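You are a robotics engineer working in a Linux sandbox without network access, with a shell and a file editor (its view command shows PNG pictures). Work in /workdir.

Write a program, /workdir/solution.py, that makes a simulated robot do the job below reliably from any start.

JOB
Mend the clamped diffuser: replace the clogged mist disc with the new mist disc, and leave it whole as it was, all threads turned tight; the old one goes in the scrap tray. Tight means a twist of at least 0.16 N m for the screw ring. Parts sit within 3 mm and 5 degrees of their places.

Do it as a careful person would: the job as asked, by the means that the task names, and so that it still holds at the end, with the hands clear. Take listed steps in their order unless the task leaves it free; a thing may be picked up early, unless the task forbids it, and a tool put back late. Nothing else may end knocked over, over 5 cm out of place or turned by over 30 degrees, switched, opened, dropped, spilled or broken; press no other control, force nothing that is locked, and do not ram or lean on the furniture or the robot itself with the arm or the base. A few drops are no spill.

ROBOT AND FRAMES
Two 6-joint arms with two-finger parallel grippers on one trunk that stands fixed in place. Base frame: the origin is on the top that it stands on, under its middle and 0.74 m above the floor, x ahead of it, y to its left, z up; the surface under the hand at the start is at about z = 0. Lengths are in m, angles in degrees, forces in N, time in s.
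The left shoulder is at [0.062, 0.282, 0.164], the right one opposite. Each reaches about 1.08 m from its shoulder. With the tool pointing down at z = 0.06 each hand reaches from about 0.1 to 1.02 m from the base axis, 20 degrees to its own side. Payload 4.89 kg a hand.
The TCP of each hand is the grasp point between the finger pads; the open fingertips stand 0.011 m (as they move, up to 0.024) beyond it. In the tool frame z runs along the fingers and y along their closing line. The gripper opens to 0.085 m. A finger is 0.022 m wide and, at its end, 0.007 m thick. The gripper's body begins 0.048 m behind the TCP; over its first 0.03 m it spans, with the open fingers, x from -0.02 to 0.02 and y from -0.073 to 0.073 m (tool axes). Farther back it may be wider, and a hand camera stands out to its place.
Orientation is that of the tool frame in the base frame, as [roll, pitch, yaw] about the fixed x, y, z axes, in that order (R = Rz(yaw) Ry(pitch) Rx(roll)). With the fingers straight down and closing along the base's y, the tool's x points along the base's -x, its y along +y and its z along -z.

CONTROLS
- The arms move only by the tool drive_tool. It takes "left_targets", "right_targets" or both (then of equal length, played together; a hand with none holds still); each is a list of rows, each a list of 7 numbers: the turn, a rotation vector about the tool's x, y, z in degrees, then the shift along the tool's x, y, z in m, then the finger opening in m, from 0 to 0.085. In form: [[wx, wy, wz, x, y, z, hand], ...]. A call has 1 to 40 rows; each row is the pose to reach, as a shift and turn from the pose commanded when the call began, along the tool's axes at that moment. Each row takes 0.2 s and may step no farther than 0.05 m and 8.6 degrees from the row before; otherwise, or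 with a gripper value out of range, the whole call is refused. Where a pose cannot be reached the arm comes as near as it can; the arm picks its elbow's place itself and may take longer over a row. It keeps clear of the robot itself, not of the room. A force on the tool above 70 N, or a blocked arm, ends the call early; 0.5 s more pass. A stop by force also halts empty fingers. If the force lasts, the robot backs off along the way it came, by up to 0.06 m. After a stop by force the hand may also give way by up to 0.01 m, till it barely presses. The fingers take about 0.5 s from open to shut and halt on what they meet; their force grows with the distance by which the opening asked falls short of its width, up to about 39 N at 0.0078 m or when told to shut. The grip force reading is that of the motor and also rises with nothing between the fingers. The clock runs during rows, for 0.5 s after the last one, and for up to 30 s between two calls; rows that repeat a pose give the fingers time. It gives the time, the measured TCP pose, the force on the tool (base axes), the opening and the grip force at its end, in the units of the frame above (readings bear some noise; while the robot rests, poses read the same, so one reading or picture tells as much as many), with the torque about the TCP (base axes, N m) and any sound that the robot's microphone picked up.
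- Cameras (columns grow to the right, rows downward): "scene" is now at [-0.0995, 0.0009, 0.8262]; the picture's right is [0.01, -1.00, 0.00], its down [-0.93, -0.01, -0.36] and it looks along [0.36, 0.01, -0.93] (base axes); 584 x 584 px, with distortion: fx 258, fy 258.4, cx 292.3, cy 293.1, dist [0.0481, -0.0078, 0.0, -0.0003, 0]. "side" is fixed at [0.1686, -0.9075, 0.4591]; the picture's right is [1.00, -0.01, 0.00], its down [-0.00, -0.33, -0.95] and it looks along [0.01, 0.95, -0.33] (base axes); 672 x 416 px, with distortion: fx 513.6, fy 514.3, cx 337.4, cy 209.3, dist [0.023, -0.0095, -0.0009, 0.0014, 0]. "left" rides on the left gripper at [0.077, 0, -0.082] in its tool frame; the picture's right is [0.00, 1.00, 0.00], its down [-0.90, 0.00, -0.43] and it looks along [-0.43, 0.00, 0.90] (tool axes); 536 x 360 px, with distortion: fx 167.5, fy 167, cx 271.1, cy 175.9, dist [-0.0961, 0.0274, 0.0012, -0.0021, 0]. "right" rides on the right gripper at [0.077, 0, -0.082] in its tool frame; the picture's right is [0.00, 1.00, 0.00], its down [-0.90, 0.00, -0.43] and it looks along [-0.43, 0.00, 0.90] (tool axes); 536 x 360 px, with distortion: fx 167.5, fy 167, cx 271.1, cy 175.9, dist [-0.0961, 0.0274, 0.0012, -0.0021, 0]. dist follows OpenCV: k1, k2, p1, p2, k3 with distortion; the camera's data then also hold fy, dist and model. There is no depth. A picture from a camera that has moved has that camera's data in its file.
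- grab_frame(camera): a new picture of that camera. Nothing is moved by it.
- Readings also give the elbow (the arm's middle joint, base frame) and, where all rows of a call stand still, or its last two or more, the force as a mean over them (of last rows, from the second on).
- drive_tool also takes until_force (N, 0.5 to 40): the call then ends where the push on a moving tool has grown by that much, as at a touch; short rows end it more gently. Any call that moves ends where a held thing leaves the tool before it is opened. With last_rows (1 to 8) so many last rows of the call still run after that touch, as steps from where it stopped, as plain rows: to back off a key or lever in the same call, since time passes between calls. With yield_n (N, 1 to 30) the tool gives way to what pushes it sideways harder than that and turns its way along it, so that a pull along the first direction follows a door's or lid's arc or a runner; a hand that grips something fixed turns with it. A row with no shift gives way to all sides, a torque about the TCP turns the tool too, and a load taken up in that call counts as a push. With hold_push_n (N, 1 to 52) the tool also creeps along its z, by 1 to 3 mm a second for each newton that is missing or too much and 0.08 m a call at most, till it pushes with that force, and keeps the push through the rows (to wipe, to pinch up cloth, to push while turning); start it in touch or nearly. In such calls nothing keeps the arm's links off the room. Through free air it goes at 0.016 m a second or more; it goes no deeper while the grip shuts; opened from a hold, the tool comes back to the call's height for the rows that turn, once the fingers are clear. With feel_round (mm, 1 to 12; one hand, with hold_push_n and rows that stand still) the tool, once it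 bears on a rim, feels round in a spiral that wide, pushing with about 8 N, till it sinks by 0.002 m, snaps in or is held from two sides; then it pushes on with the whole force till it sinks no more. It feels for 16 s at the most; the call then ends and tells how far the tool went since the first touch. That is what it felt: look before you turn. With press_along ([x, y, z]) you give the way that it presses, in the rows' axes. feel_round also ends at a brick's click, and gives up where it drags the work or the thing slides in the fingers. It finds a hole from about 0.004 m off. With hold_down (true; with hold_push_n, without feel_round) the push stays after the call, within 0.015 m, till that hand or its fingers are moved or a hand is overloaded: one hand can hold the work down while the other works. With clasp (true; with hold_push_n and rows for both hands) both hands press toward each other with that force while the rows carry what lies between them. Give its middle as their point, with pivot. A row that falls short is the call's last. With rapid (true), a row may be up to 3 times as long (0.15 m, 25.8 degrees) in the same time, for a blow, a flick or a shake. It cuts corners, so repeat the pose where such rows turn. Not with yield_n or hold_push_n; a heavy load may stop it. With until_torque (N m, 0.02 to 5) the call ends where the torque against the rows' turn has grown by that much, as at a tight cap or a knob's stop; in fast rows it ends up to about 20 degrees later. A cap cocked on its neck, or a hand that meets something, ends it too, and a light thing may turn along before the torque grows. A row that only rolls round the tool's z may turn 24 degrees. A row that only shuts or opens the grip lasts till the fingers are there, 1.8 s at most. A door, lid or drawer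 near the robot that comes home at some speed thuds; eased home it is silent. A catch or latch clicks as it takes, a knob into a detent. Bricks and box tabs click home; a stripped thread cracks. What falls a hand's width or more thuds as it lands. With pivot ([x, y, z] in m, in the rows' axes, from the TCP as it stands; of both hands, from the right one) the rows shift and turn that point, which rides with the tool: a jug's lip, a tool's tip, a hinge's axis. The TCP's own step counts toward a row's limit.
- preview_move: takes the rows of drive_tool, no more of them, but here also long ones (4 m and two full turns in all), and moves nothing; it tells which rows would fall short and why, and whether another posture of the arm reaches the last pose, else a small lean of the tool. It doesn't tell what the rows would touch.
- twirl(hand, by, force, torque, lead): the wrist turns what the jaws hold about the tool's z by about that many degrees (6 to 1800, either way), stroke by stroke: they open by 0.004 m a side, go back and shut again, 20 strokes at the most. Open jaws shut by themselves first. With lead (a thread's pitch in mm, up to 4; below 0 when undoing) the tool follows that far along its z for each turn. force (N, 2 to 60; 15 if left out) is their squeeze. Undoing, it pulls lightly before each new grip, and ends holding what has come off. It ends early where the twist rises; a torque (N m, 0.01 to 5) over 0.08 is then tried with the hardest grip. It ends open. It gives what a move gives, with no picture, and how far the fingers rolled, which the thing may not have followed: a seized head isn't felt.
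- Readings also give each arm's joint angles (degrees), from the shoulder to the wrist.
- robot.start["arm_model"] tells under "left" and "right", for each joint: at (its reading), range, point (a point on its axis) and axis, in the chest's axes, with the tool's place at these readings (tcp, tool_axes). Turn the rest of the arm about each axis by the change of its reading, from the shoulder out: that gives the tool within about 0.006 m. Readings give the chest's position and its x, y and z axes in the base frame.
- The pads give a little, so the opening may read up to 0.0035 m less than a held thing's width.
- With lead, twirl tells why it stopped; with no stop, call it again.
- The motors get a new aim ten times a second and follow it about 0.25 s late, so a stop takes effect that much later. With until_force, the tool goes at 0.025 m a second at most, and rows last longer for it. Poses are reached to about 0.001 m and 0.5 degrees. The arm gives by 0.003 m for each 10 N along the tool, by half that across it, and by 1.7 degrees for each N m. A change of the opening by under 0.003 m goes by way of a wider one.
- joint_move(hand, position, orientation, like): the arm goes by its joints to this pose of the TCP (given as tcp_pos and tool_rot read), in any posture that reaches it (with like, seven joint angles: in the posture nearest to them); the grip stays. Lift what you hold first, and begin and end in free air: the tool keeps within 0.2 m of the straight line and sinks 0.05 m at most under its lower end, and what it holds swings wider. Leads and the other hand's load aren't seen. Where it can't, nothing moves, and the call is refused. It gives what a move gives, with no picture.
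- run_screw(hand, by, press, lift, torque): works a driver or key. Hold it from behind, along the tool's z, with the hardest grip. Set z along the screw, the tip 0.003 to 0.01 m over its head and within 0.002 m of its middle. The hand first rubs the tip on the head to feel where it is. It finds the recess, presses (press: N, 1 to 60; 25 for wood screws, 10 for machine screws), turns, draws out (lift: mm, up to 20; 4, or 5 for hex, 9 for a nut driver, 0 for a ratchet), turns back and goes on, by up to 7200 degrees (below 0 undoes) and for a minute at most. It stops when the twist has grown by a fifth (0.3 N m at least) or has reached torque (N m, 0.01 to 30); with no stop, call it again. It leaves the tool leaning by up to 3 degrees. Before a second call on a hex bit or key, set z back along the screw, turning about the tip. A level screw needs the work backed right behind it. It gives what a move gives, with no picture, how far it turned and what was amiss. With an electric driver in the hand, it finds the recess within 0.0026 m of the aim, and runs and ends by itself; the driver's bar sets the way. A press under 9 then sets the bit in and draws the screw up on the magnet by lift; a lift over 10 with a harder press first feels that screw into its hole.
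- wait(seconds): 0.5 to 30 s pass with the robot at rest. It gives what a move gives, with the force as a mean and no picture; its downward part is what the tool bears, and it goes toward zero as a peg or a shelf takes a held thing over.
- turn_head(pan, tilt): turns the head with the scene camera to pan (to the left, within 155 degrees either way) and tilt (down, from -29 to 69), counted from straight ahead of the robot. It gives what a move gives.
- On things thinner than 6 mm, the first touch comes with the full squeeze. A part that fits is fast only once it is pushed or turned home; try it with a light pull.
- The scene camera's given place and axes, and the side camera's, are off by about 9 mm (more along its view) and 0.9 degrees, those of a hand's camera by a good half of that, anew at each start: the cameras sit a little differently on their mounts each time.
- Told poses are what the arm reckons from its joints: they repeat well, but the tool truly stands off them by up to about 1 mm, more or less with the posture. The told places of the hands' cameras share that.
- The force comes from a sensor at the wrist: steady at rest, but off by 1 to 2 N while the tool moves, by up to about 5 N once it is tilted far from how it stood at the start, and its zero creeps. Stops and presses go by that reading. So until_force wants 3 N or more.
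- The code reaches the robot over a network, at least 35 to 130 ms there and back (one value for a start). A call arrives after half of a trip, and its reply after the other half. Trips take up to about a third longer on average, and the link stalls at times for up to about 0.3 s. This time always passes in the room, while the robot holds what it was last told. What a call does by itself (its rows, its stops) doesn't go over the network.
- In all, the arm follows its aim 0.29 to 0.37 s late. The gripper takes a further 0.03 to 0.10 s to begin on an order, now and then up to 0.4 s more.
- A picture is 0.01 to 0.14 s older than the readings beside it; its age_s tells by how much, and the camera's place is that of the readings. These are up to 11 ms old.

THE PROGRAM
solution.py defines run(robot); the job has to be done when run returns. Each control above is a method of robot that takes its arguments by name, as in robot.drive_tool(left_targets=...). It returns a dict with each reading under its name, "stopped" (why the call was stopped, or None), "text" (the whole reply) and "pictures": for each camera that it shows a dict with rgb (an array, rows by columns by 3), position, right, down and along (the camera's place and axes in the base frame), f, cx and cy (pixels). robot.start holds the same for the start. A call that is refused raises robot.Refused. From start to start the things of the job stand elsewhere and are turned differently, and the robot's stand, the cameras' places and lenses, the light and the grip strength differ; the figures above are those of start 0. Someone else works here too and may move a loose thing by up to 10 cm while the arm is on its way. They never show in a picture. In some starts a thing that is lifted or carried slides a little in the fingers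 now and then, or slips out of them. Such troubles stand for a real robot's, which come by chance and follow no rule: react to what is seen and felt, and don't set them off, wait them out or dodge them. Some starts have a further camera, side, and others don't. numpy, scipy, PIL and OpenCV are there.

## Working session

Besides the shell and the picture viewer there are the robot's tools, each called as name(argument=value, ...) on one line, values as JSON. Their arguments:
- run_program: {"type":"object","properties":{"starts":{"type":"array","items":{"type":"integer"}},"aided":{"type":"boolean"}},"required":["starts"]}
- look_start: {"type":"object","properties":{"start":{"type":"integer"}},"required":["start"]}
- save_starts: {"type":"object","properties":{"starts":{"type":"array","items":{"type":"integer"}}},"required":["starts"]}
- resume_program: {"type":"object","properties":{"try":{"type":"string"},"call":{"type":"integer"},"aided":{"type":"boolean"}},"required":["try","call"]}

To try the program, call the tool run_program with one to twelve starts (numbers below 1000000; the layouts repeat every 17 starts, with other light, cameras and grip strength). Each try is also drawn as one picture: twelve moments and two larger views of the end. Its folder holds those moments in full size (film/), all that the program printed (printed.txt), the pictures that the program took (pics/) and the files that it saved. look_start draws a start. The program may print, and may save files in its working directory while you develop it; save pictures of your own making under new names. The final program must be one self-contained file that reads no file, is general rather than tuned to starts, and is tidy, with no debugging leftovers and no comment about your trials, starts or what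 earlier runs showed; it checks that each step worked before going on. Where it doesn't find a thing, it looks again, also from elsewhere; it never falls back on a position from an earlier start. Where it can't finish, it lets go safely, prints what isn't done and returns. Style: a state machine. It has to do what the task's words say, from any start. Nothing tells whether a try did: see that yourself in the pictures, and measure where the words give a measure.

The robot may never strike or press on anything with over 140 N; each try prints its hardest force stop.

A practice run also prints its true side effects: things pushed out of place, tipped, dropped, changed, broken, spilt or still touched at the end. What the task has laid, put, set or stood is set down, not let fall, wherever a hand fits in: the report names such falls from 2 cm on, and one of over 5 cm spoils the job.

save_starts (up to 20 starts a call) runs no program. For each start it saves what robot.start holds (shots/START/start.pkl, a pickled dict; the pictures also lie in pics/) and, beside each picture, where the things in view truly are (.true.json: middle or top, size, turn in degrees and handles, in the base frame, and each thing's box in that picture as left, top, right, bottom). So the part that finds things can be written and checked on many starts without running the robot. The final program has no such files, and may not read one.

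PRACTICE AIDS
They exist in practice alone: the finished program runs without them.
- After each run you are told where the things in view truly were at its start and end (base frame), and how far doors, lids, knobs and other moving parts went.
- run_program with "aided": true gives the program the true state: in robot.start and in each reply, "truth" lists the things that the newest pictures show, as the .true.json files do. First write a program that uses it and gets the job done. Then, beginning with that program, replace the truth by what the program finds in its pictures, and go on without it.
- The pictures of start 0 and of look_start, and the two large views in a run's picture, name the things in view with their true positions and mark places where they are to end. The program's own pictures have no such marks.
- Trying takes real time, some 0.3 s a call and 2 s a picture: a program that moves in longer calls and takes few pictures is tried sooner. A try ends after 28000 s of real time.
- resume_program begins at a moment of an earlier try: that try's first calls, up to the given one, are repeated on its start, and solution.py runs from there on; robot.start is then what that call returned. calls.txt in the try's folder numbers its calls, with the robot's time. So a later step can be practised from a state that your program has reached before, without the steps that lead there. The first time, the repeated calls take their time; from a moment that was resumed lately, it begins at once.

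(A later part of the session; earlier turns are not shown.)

View /workdir/work/scenes0.png

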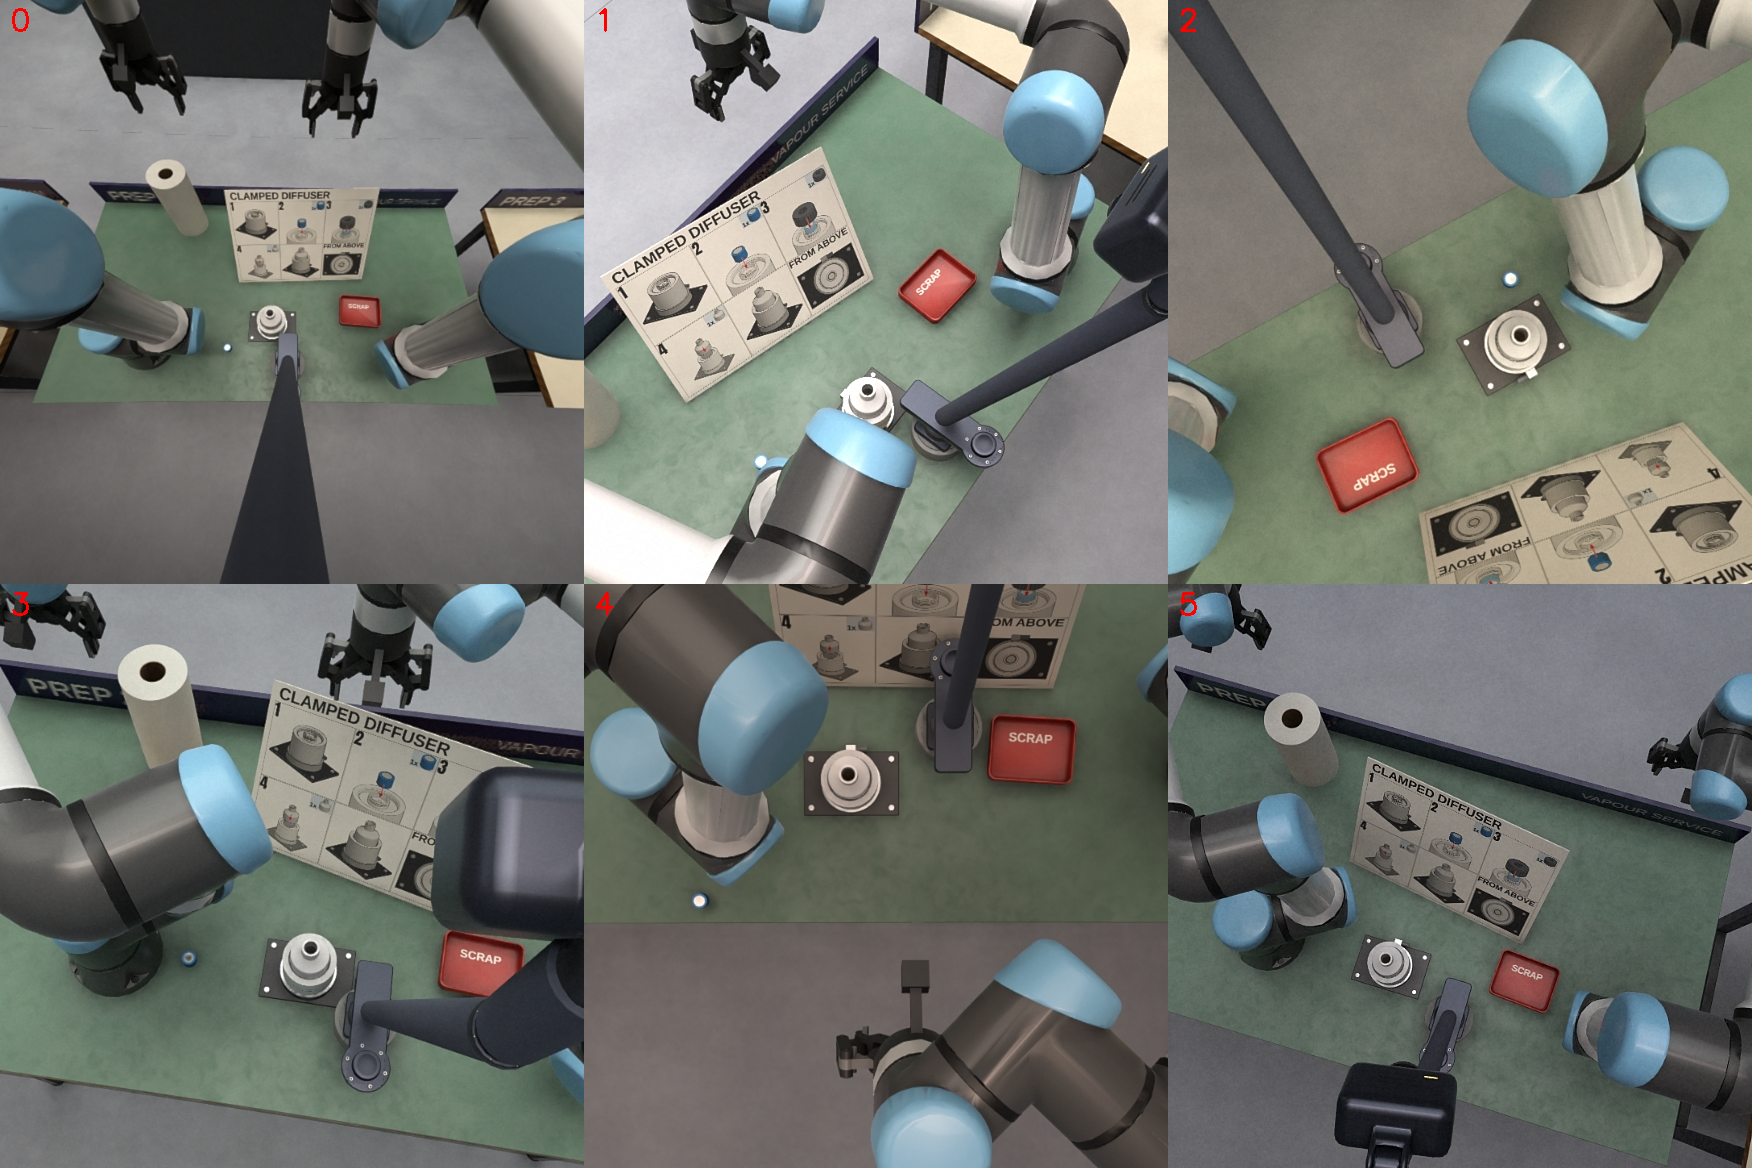

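View /workdir/work/scenes1.png

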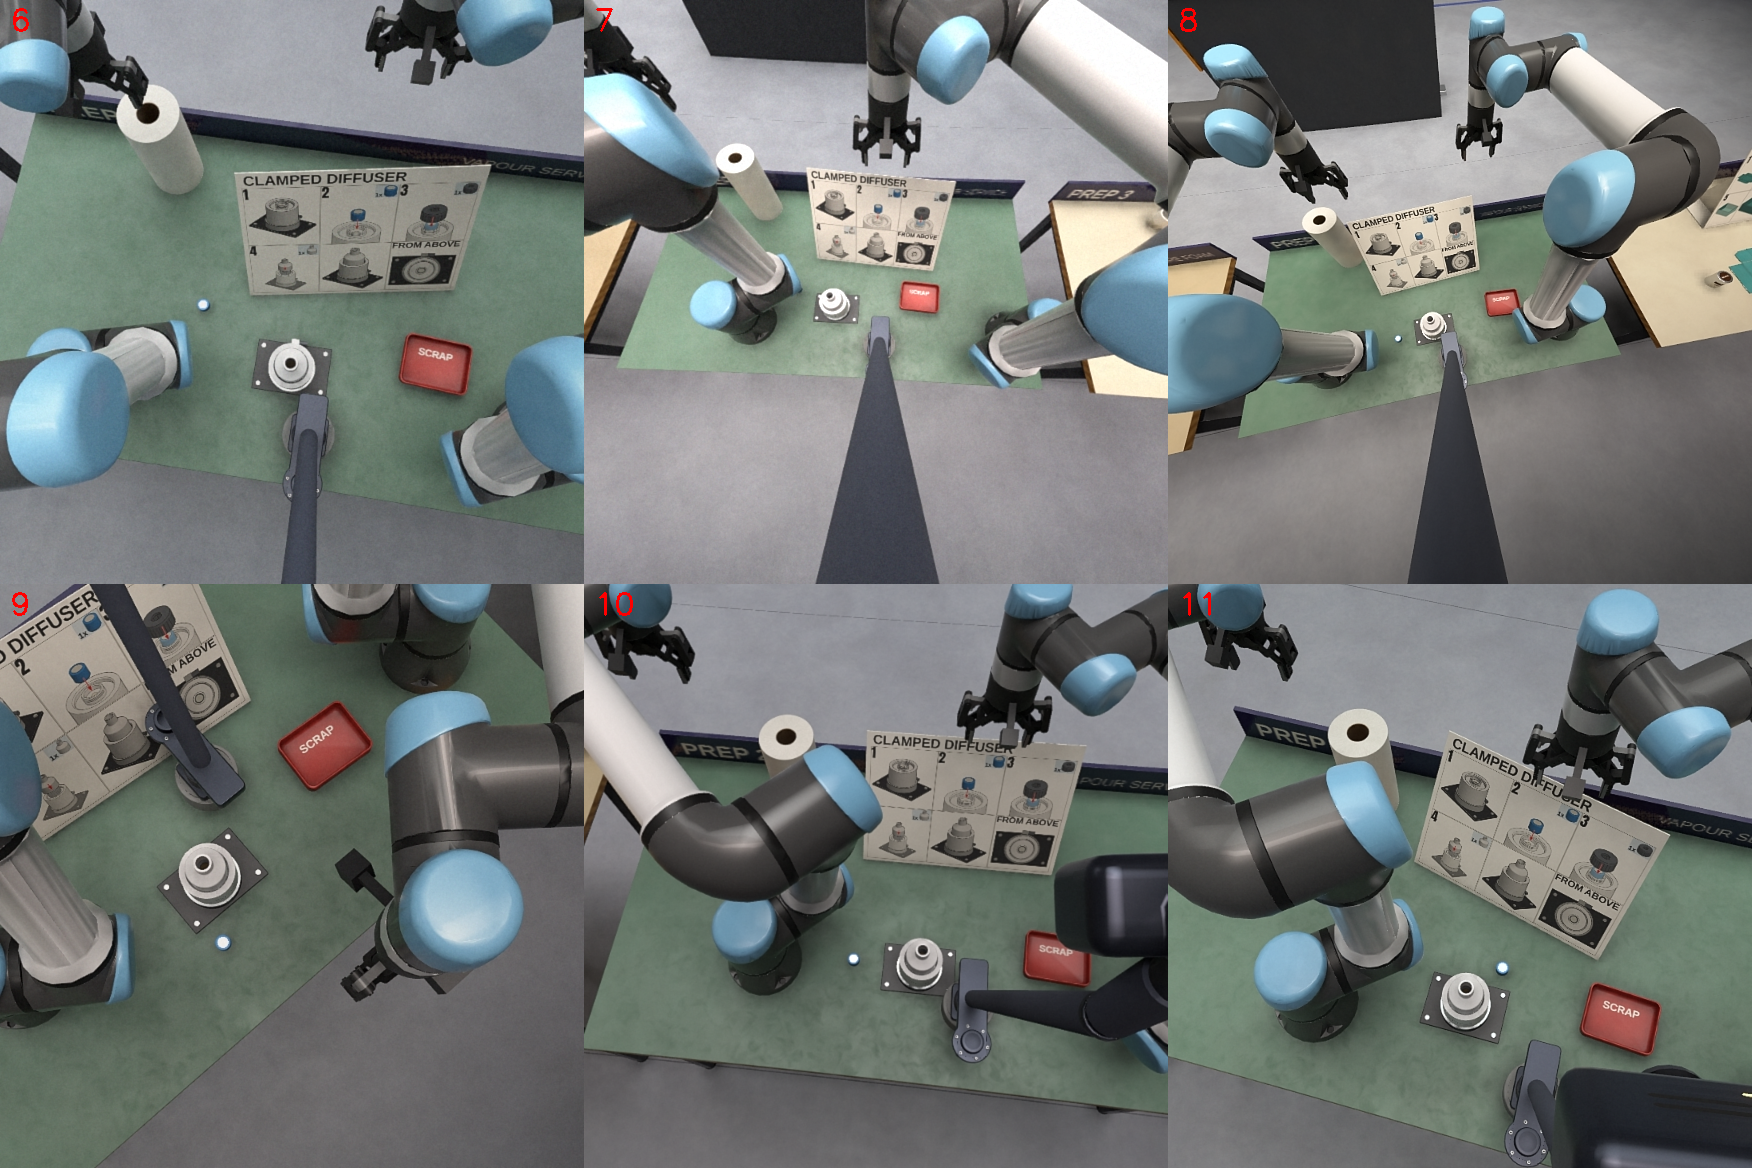

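View /workdir/work/scenes2.png

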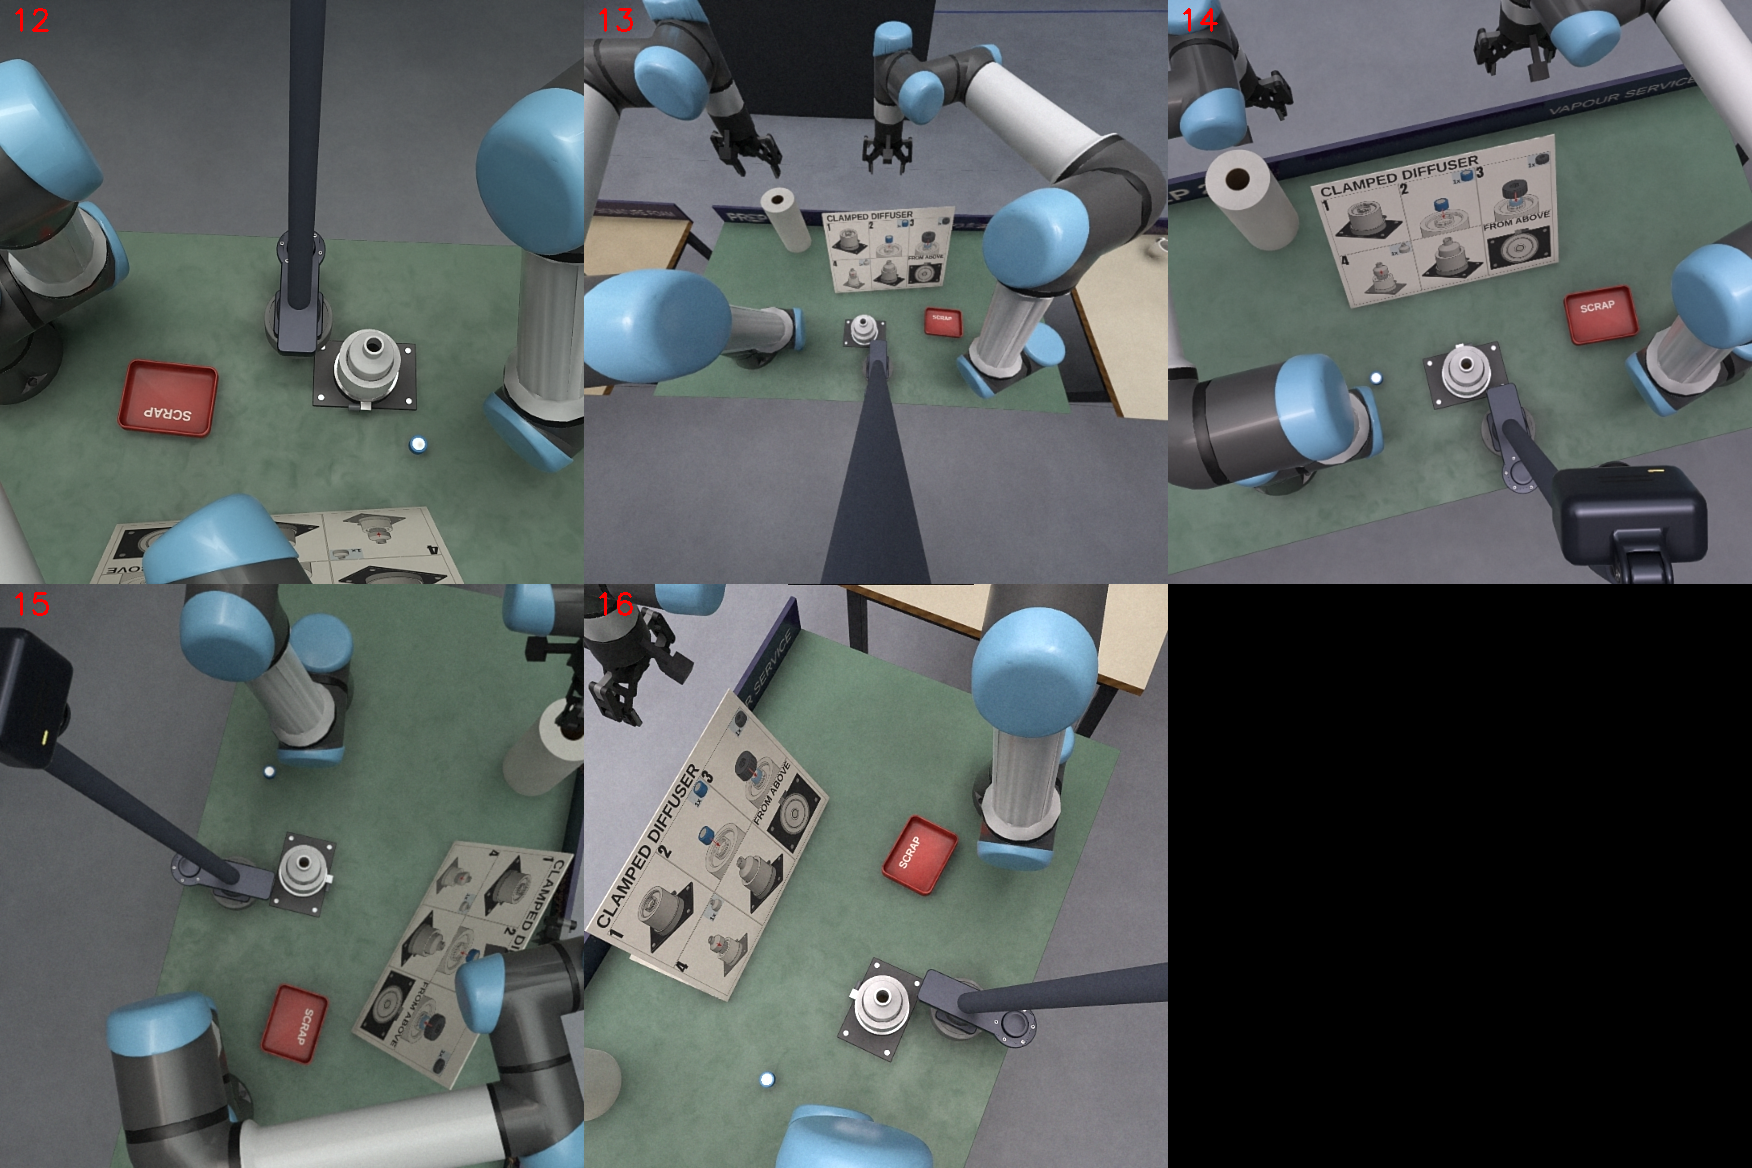

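```bash
cd /workdir; python3 -c "
import pickle,cv2,numpy as np
s=pickle.load(open('shots/1/start.pkl','rb'))
im=s['pictures']['scene']['rgb'][:,:,::-1].copy()
src=np.float32([[15,270],[238,148],[291,277],[102,402]])
dst=np.float32([[0,0],[1400,0],[1400,1000],[0,1000]])
H=cv2.getPerspectiveTransform(src,dst)
cv2.imwrite('work/leaf.png',cv2.warpPerspective(im,H,(1400,1000),flags=cv2.INTER_CUBIC))
ims=[]
for i in range(17):
    s=pickle.load(open(f'shots/{i}/start.pkl','rb'))
    im=s['pictures']['side']['rgb'][:,:,::-1].copy()
    cv2.putText(im,str(i),(10,30),0,1,(0,0,255),2)
    ims.append(cv2.resize(im,(672,416)))
ims.append(ims[0]*0)
for k in range(2):
    g=np.vstack([np.hstack(ims[k*9+r*3:k*9+r*3+3]) for r in range(3)])
    cv2.imwrite(f'work/sides{k}.png',g)
"
```

```text
(no output)
```

View /workdir/work/leaf.png

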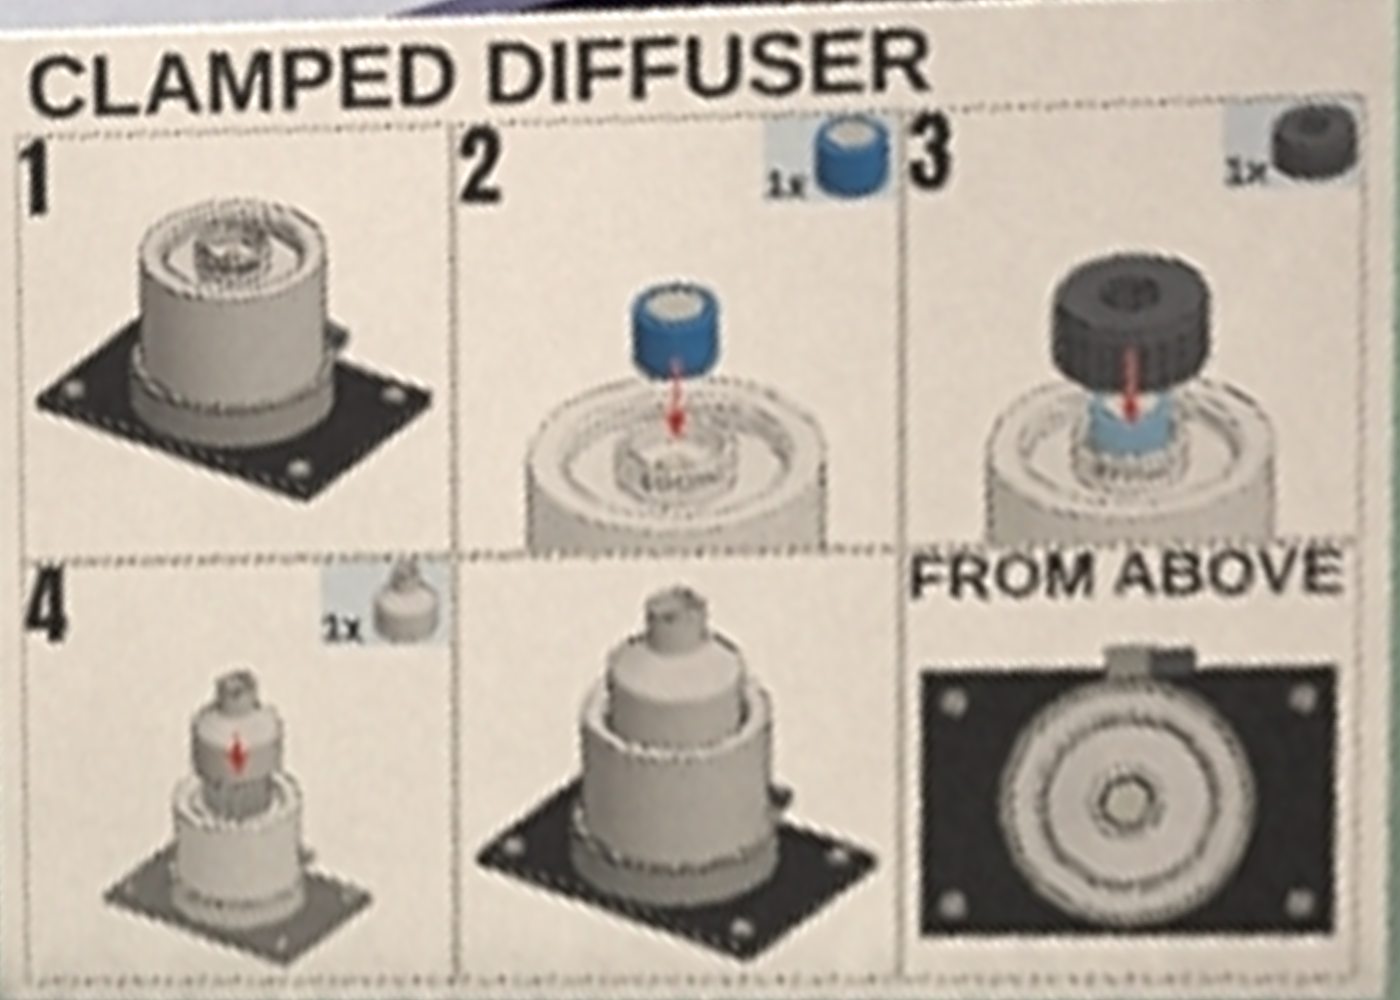

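View /workdir/work/sides0.png

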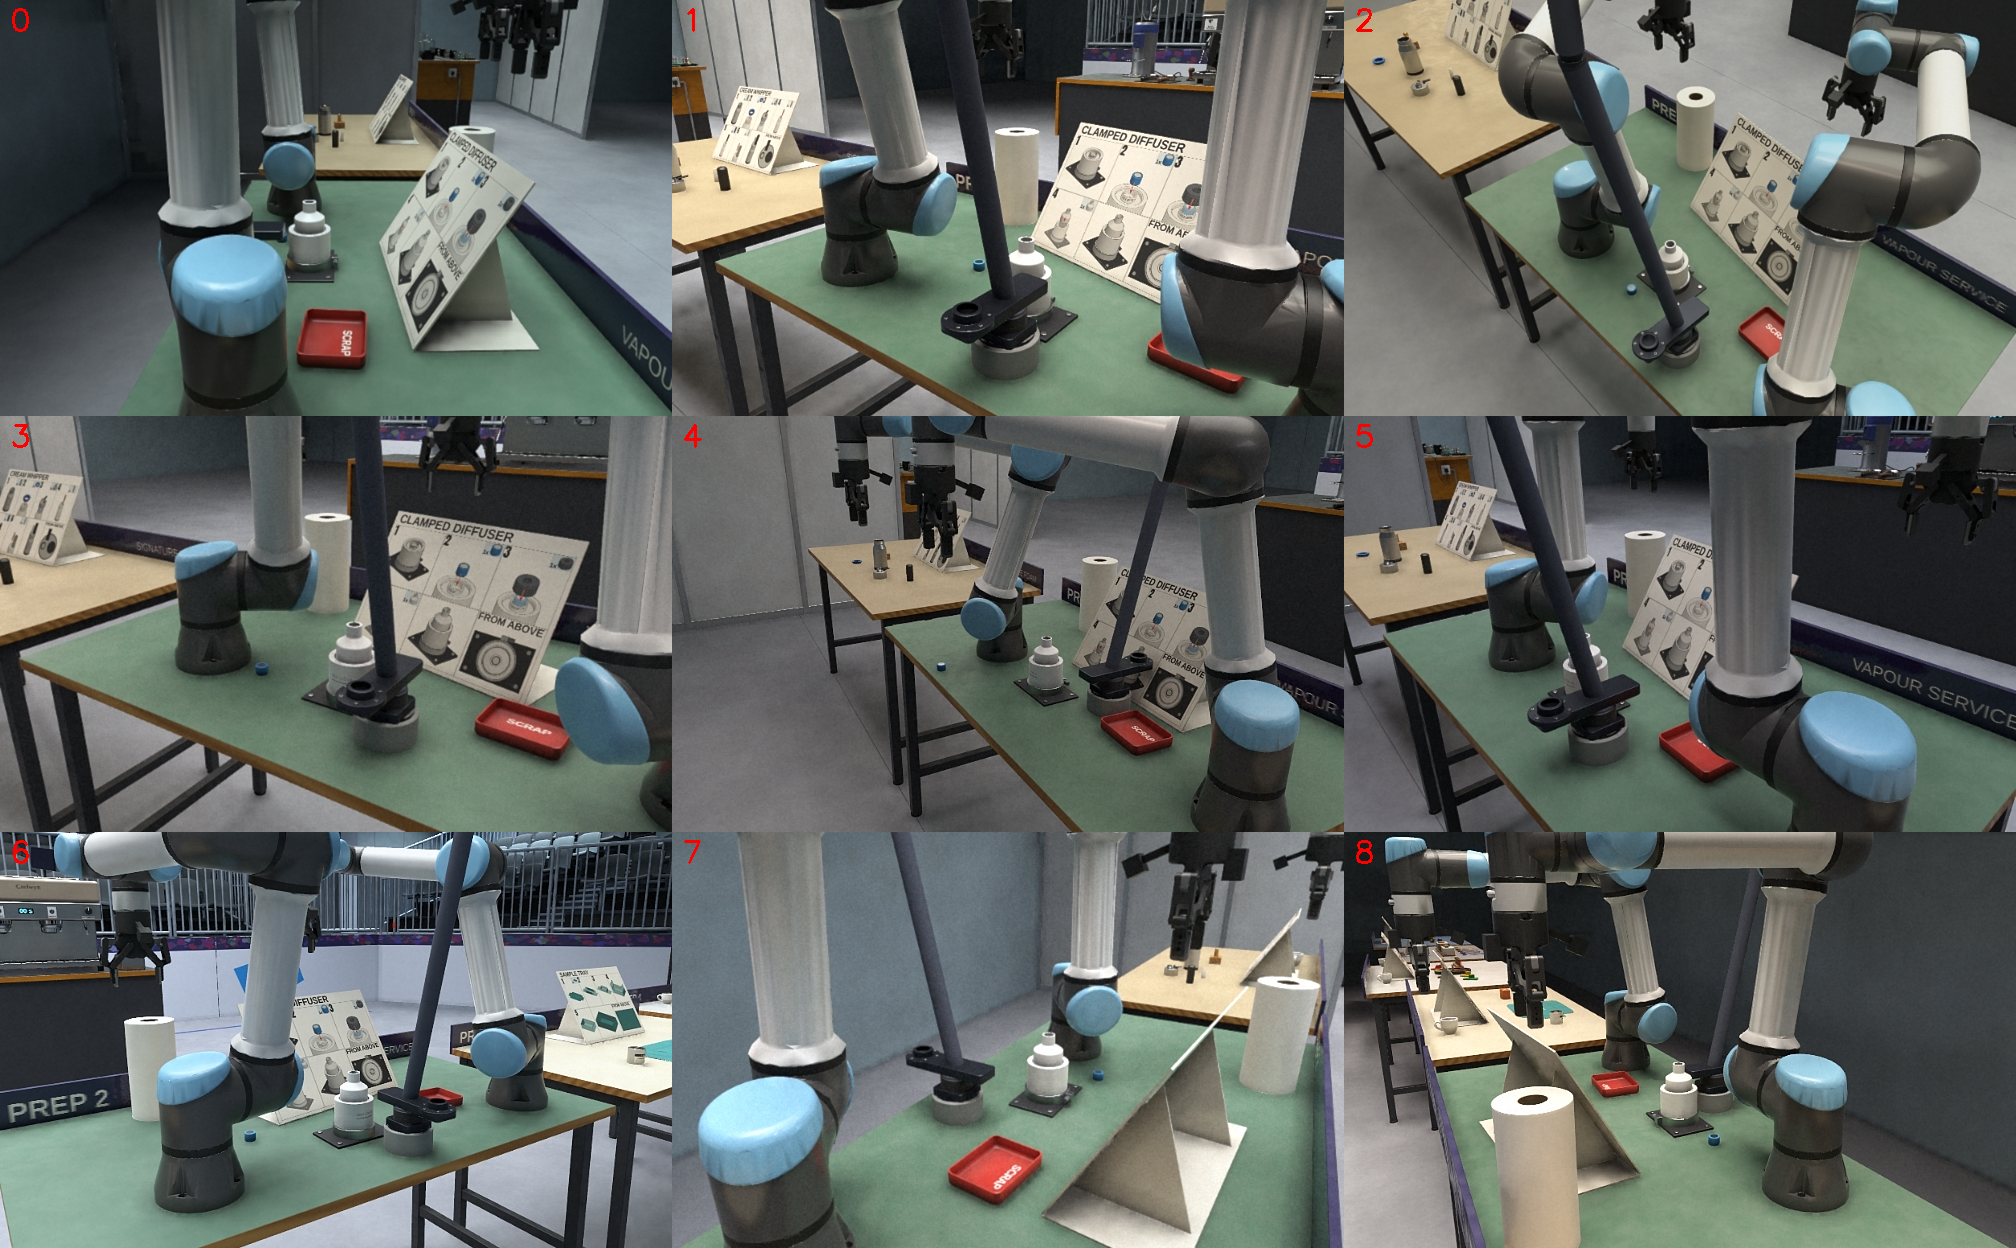

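```bash
cd /workdir; cat > work/cam.py <<'E'
import pickle,cv2,numpy as np
def load(i): return pickle.load(open(f'/workdir/shots/{i}/start.pkl','rb'))
def K(p): return np.array([[p['f'],0,p['cx']],[0,p.get('fy',p['f']),p['cy']],[0,0,1.]])
def Rc(p): return np.array([p['right'],p['down'],p['along']],float)
def proj(p,X):
    X=np.atleast_2d(np.array(X,float)); c=(X-p['position'])@Rc(p).T
    return cv2.projectPoints(c,np.zeros(3),np.zeros(3),K(p),np.array(p.get('dist',np.zeros(5)),float))[0][:,0]
def ray(p,uv):
    n=cv2.undistortPointsIter(np.array(uv,float).reshape(-1,1,2),K(p),np.array(p.get('dist',np.zeros(5)),float),None,None,(3,50,1e-9))[:,0]
    d=np.c_[n,np.ones(len(n))]@Rc(p); return d/np.linalg.norm(d,axis=1)[:,None]
def onz(p,uv,z):
    d=ray(p,uv); return p['position']+d*((z-p['position'][2])/d[:,2])[:,None]
def ony(p,uv,y):
    d=ray(p,uv); return p['position']+d*((y-p['position'][1])/d[:,1])[:,None]
E
cd work; python3 -c "
from cam import *
out=[]
for i in (7,13,6):
    p=load(i)['pictures']['side']
    xs=np.arange(-0.3,0.25,0.001); zs=np.arange(0.55,-0.05,-0.001)
    X,Z=np.meshgrid(xs,zs)
    uv=proj(p,np.c_[X.ravel(),0*X.ravel(),Z.ravel()]).reshape(*X.shape,2).astype(np.float32)
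    im=cv2.remap(p['rgb'][:,:,::-1],uv[...,0],uv[...,1],cv2.INTER_CUBIC)
    im=cv2.convertScaleAbs(im,alpha=1.5)
    for x in np.arange(-0.3,0.25,0.05):
        u=int(round((x+0.3)*1000)); cv2.line(im,(u,0),(u,600),(0,255,255) if abs(x)<1e-6 else (0,120,120),1)
    for z in np.arange(0,0.55,0.05):
        v=int(round((0.55-z)*1000)); cv2.line(im,(0,v),(550,v),(0,120,120),1); cv2.putText(im,'%.2f'%z,(0,v),0,0.4,(0,255,255))
    out.append(im)
o2=[]
for i in (2,4,12):
    p=load(i)['pictures']['scene']
    xs=np.arange(-0.15,0.125,0.0005); ys=np.arange(0.1,-0.1,-0.0005)
    X,Y=np.meshgrid(xs,ys)
    uv=proj(p,np.c_[X.ravel(),Y.ravel(),0*X.ravel()+0.11]).reshape(*X.shape,2).astype(np.float32)
    im=cv2.remap(p['rgb'][:,:,::-1],uv[...,0],uv[...,1],cv2.INTER_CUBIC)
    for x in np.arange(-0.15,0.125,0.05):
        u=int(round((x+0.15)*2000)); cv2.line(im,(u,0),(u,600),(0,255,255) if abs(x)<1e-6 else (0,120,120),1)
    for y in np.arange(-0.1,0.1,0.05):
        v=int(round((0.1-y)*2000)); cv2.line(im,(0,v),(550,v),(0,120,120),1)
    o2.append(im[:,:550])
cv2.imwrite('mast.png',np.vstack([np.hstack([o[:,:550] for o in out]),np.hstack(o2)]))
"
```

```text
(no output)
```

View /workdir/work/mast.png

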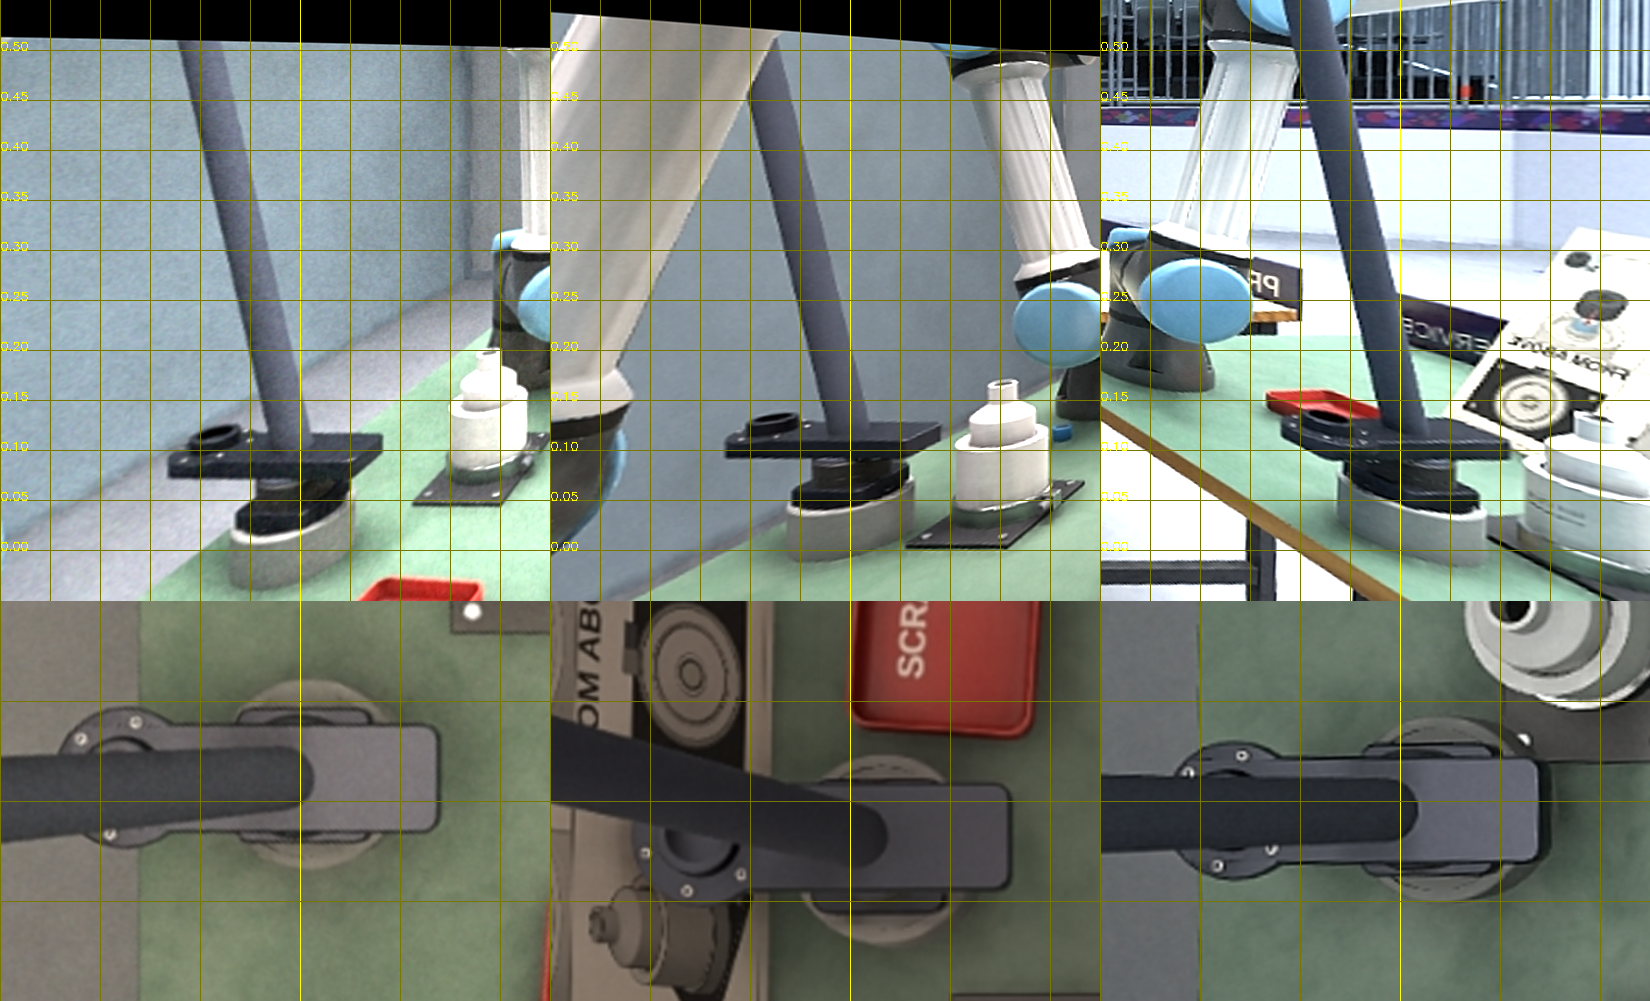

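```bash
cd /workdir; cat > work/devlib.py <<'E'
import numpy as np, cv2, pickle, time
from scipy.spatial.transform import Rotation as Rot
DOWN=np.diag([-1.,1.,-1.])
def Rdown(yaw): return Rot.from_euler('z',yaw,degrees=True).as_matrix()@DOWN
class Dev:
    def __init__(s,robot):
        s.r=robot; s.last=robot.start; s.open={h:min(0.085,robot.start[h+'_opening']) for h in('left','right')}; s.n=0
        for h in s.open:
            if robot.start[h+'_grip_force']>5: s.open[h]=0.0
    def pos(s,h): return np.array(s.last[h+'_tcp_pos'],float)
    def R(s,h): return Rot.from_euler('xyz',s.last[h+'_tool_rot'],degrees=True).as_matrix()
    def yaw(s,h):
        M=s.R(h)@DOWN; w=np.degrees(np.arctan2(M[1,0],M[0,0])); j=s.last[h+'_joint angles']
        g=(-j[0]+j[6]) if h=='left' else (j[0]-j[6])
        return w+360*round((g-w)/360)
    def rows(s,h,way,opening=None,step=0.03,turn=8.):
        p0,R0=s.pos(h),s.R(h); p,y=p0,s.yaw(h); out=[]
        o=s.open[h] if opening is None else opening
        for w in way:
            q=np.array(w[:3],float); n=max(1,int(np.ceil(max(np.linalg.norm(q-p)/step,abs(w[3]-y)/turn))))
            for k in range(1,n+1):
                t=k/n; P=p+(q-p)*t; Y=y+(w[3]-y)*t
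                out.append([*Rot.from_matrix(R0.T@Rdown(Y)).as_rotvec(degrees=True),*(R0.T@(P-p0)),o])
            p,y=q,w[3]
        return [[float(v) for v in r] for r in out]
    def show(s,h,tag=''):
        l=s.last
        print(tag,h,'t',l['clock'],'pos',l[h+'_tcp_pos'],'rot',l[h+'_tool_rot'],'F',l[h+'_ft_force'],'M',l[h+'_moment'],'open',l[h+'_opening'],'gf',l[h+'_grip_force'],'j',l[h+'_joint angles'],'stop',l['stopped'], 'pics',list(l.get('pictures',{})))
    def go(s,h,*way,opening=None,step=0.03,turn=8.,tag='go',**kw):
        rows=s.rows(h,way,opening,step,turn)
        if opening is not None: s.open[h]=opening
        if len(rows)>40:
            s.last=s.r.drive_tool(**{h+'_targets':rows[:40]},**kw)
            if s.last['stopped'] is None: return s.go(h,way[-1],step=step,turn=turn,tag=tag,**kw)
        else: s.last=s.r.drive_tool(**{h+'_targets':rows},**kw)
        s.show(h,tag); return s.last
    def grip(s,h,o,n=1,**kw):
        s.open[h]=o; s.last=s.r.drive_tool(**{h+'_targets':[[0,0,0,0,0,0,o]]*n},**kw); s.show(h,'grip'); return s.last
    def snap(s,cam,name):
        r=s.r.grab_frame(camera=cam); p=r['pictures'][cam]
        pickle.dump({'pic':p,'read':{k:v for k,v in s.last.items() if k not in('pictures','arm_model')},'truth':r.get('truth')},open(name+'.pkl','wb')); return p
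    def preview(s,h,*way,opening=None,step=10,turn=60):
        return s.r.preview_move(**{h+'_targets':s.rows(h,way,opening,step,turn)})
E
cat work/devlib.py - > solution.py <<'E'
def run(robot):
    d=Dev(robot)
    print(robot.start.get('truth'))
    r=d.preview('left',(0.3,0.15,0.35,-30),(0.12,0.05,0.3,-60),(0.12,0.05,0.1,-60)); print({k:v for k,v in r.items() if k!='pictures'})
    d.go('right',(0.5,-0.4,0.4,0))
    print(d.last['text'], list(d.last))
    d.go('left',(0.3,0.15,0.35,-30),(0.12,0.05,0.3,-60))
    r=d.r.grab_frame(camera='left'); print({k:v for k,v in r.items() if k!='pictures'})
    d.snap('left','a0')
    d.go('left',(0.12,0.05,0.18,-60))
    d.snap('left','a1'); d.snap('side','a1s')
    for z in (0.13,0.09):
      for o in (0.085,0.05):
        for sg in (1,-1):
            r=d.preview('left',*[(0.12,0.05,z,-60+sg*k*15) for k in range(13)],opening=o); print(z,o,sg,r['text'])
    d.go('left',(0.12,0.05,0.18,30))
    d.snap('left','a2')
    d.go('left',(0.12,0.05,0.18,100))
    d.snap('left','a3')
E
```

```text
(no output)
```

run_program(starts=[0], aided=true)

```text
start 0: the program ran to its end; ended at 16 s after 20 calls; force stops 0; side effects: none; picture: runs/002_start0/film.png
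truly, at the start (base frame, m): mist disc middle [0.049, 0.184, 0.009], turned -109.0 degrees; diffuser chimney middle [0.12, 0.05, 0.108], turned -90.0 degrees; scrap tray top [0.17, -0.23, 0.004], turned -94.0 degrees; kitchen roll middle [0.51, 0.36, 0.115], turned -50.0 degrees; leaflet middle [0.377, -0.037, 0.133], turned -88.0 degrees
truly, at the end (base frame, m): mist disc middle [0.049, 0.184, 0.009], turned -109.0 degrees; screw ring middle [0.12, 0.05, 0.09], turned -90.0 degrees; diffuser chimney middle [0.12, 0.05, 0.108], turned -90.0 degrees; scrap tray top [0.17, -0.23, 0.004], turned -94.0 degrees; leaflet middle [0.377, -0.037, 0.133], turned -88.0 degrees; scrap tray middle [0.17, -0.23, 0.013], turned -94.0 degrees
.024, 0.024, 0.018], 'yaw': -90.0, 'tilt': 0, 'foot_top_z': [0.08, 0.098]}, {'name': 'scrap tray', 'top': [0.17, -0.23, 0.004], 'size': [0.124, 0.094], 'yaw': -94.0}, {'name': 'leaflet', 'centre': [0.377, -0.037, 0.133], 'size': [0.42, 0.193, 0.265], 'yaw': -88.0, 'tilt': 0, 'foot_top_z': [0.0, 0.265]}, {'name': 'scrap tray', 'centre': [0.17, -0.23, 0.013], 'size': [0.13, 0.1, 0.025], 'yaw': -94.0, 'tilt': 0, 'foot_top_z': [0.0, 0.025]}]}
go left t 9.0 pos [0.1193, 0.0493, 0.1803] rot [-179.7, -0.1, 120.2] F [-0.2, 0.0, -0.2] M [-0.01, -0.03, 0.01] open 0.0853 gf 0.0 j [59.8, -15.1, 0.0, 127.9, 112.6, 89.7, 0.0] stop None pics []
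0.13 0.085 1 left hand would fall short: row 13 (row 13: joint 6 at its end (1 is at the shoulder); short by 0.001 m and 4.0 degrees; another posture of the arm reaches the last pose)
0.13 0.085 -1 left hand would fall short: row 13 (row 13: joint 6 at its end (1 is at the shoulder); short by 0.001 m and 4.0 degrees; another posture of the arm reaches the last pose)
0.13 0.05 1 left hand would fall short: row 13 (row 13: joint 6 at its end (1 is at the shoulder); short by 0.001 m and 4.0 degrees; another posture of the arm reaches the last pose)
0.13 0.05 -1 left hand would fall short: row 13 (row 13: joint 6 at its end (1 is at the shoulder); short by 0.001 m and 4.0 degrees; another posture of the arm reaches the last pose)
0.09 0.085 1 left hand would fall short: row 13 (row 13: joint 6 at its end (1 is at the shoulder); short by 0.001 m and 4.0 degrees; another posture of the arm reaches the last pose)
0.09 0.085 -1 left hand would fall short: row 13 (row 13: joint 6 at its end (1 is at the shoulder); short by 0.001 m and 4.0 degrees; another posture of the arm reaches the last pose)
0.09 0.05 1 left hand would fall short: row 13 (row 13: joint 6 at its end (1 is at the shoulder); short by 0.001 m and 4.0 degrees; another posture of the arm reaches the last pose)
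0.09 0.05 -1 left hand would fall short: row 13 (row 13: joint 6 at its end (1 is at the shoulder); short by 0.001 m and 4.0 degrees; another posture of the arm reaches the last pose)
go left t 13.1 pos [0.1194, 0.0499, 0.1801] rot [-180.0, 0.1, -150.5] F [-0.4, -0.7, 0.1] M [0.1, -0.05, -0.01] open 0.0853 gf 0.0 j [60.0, -15.2, 0.0, 128.0, 112.8, 90.1, 89.5] stop None pics []
go left t 15.7 pos [0.1202, 0.0505, 0.1802] rot [179.9, 0.0, -79.7] F [-0.3, -0.2, 0.4] M [0.02, -0.07, 0.0] open 0.0853 gf 0.0 j [59.7, -15.2, 0.0, 128.0, 112.7, 89.9, 160.1] stop None pics []
```

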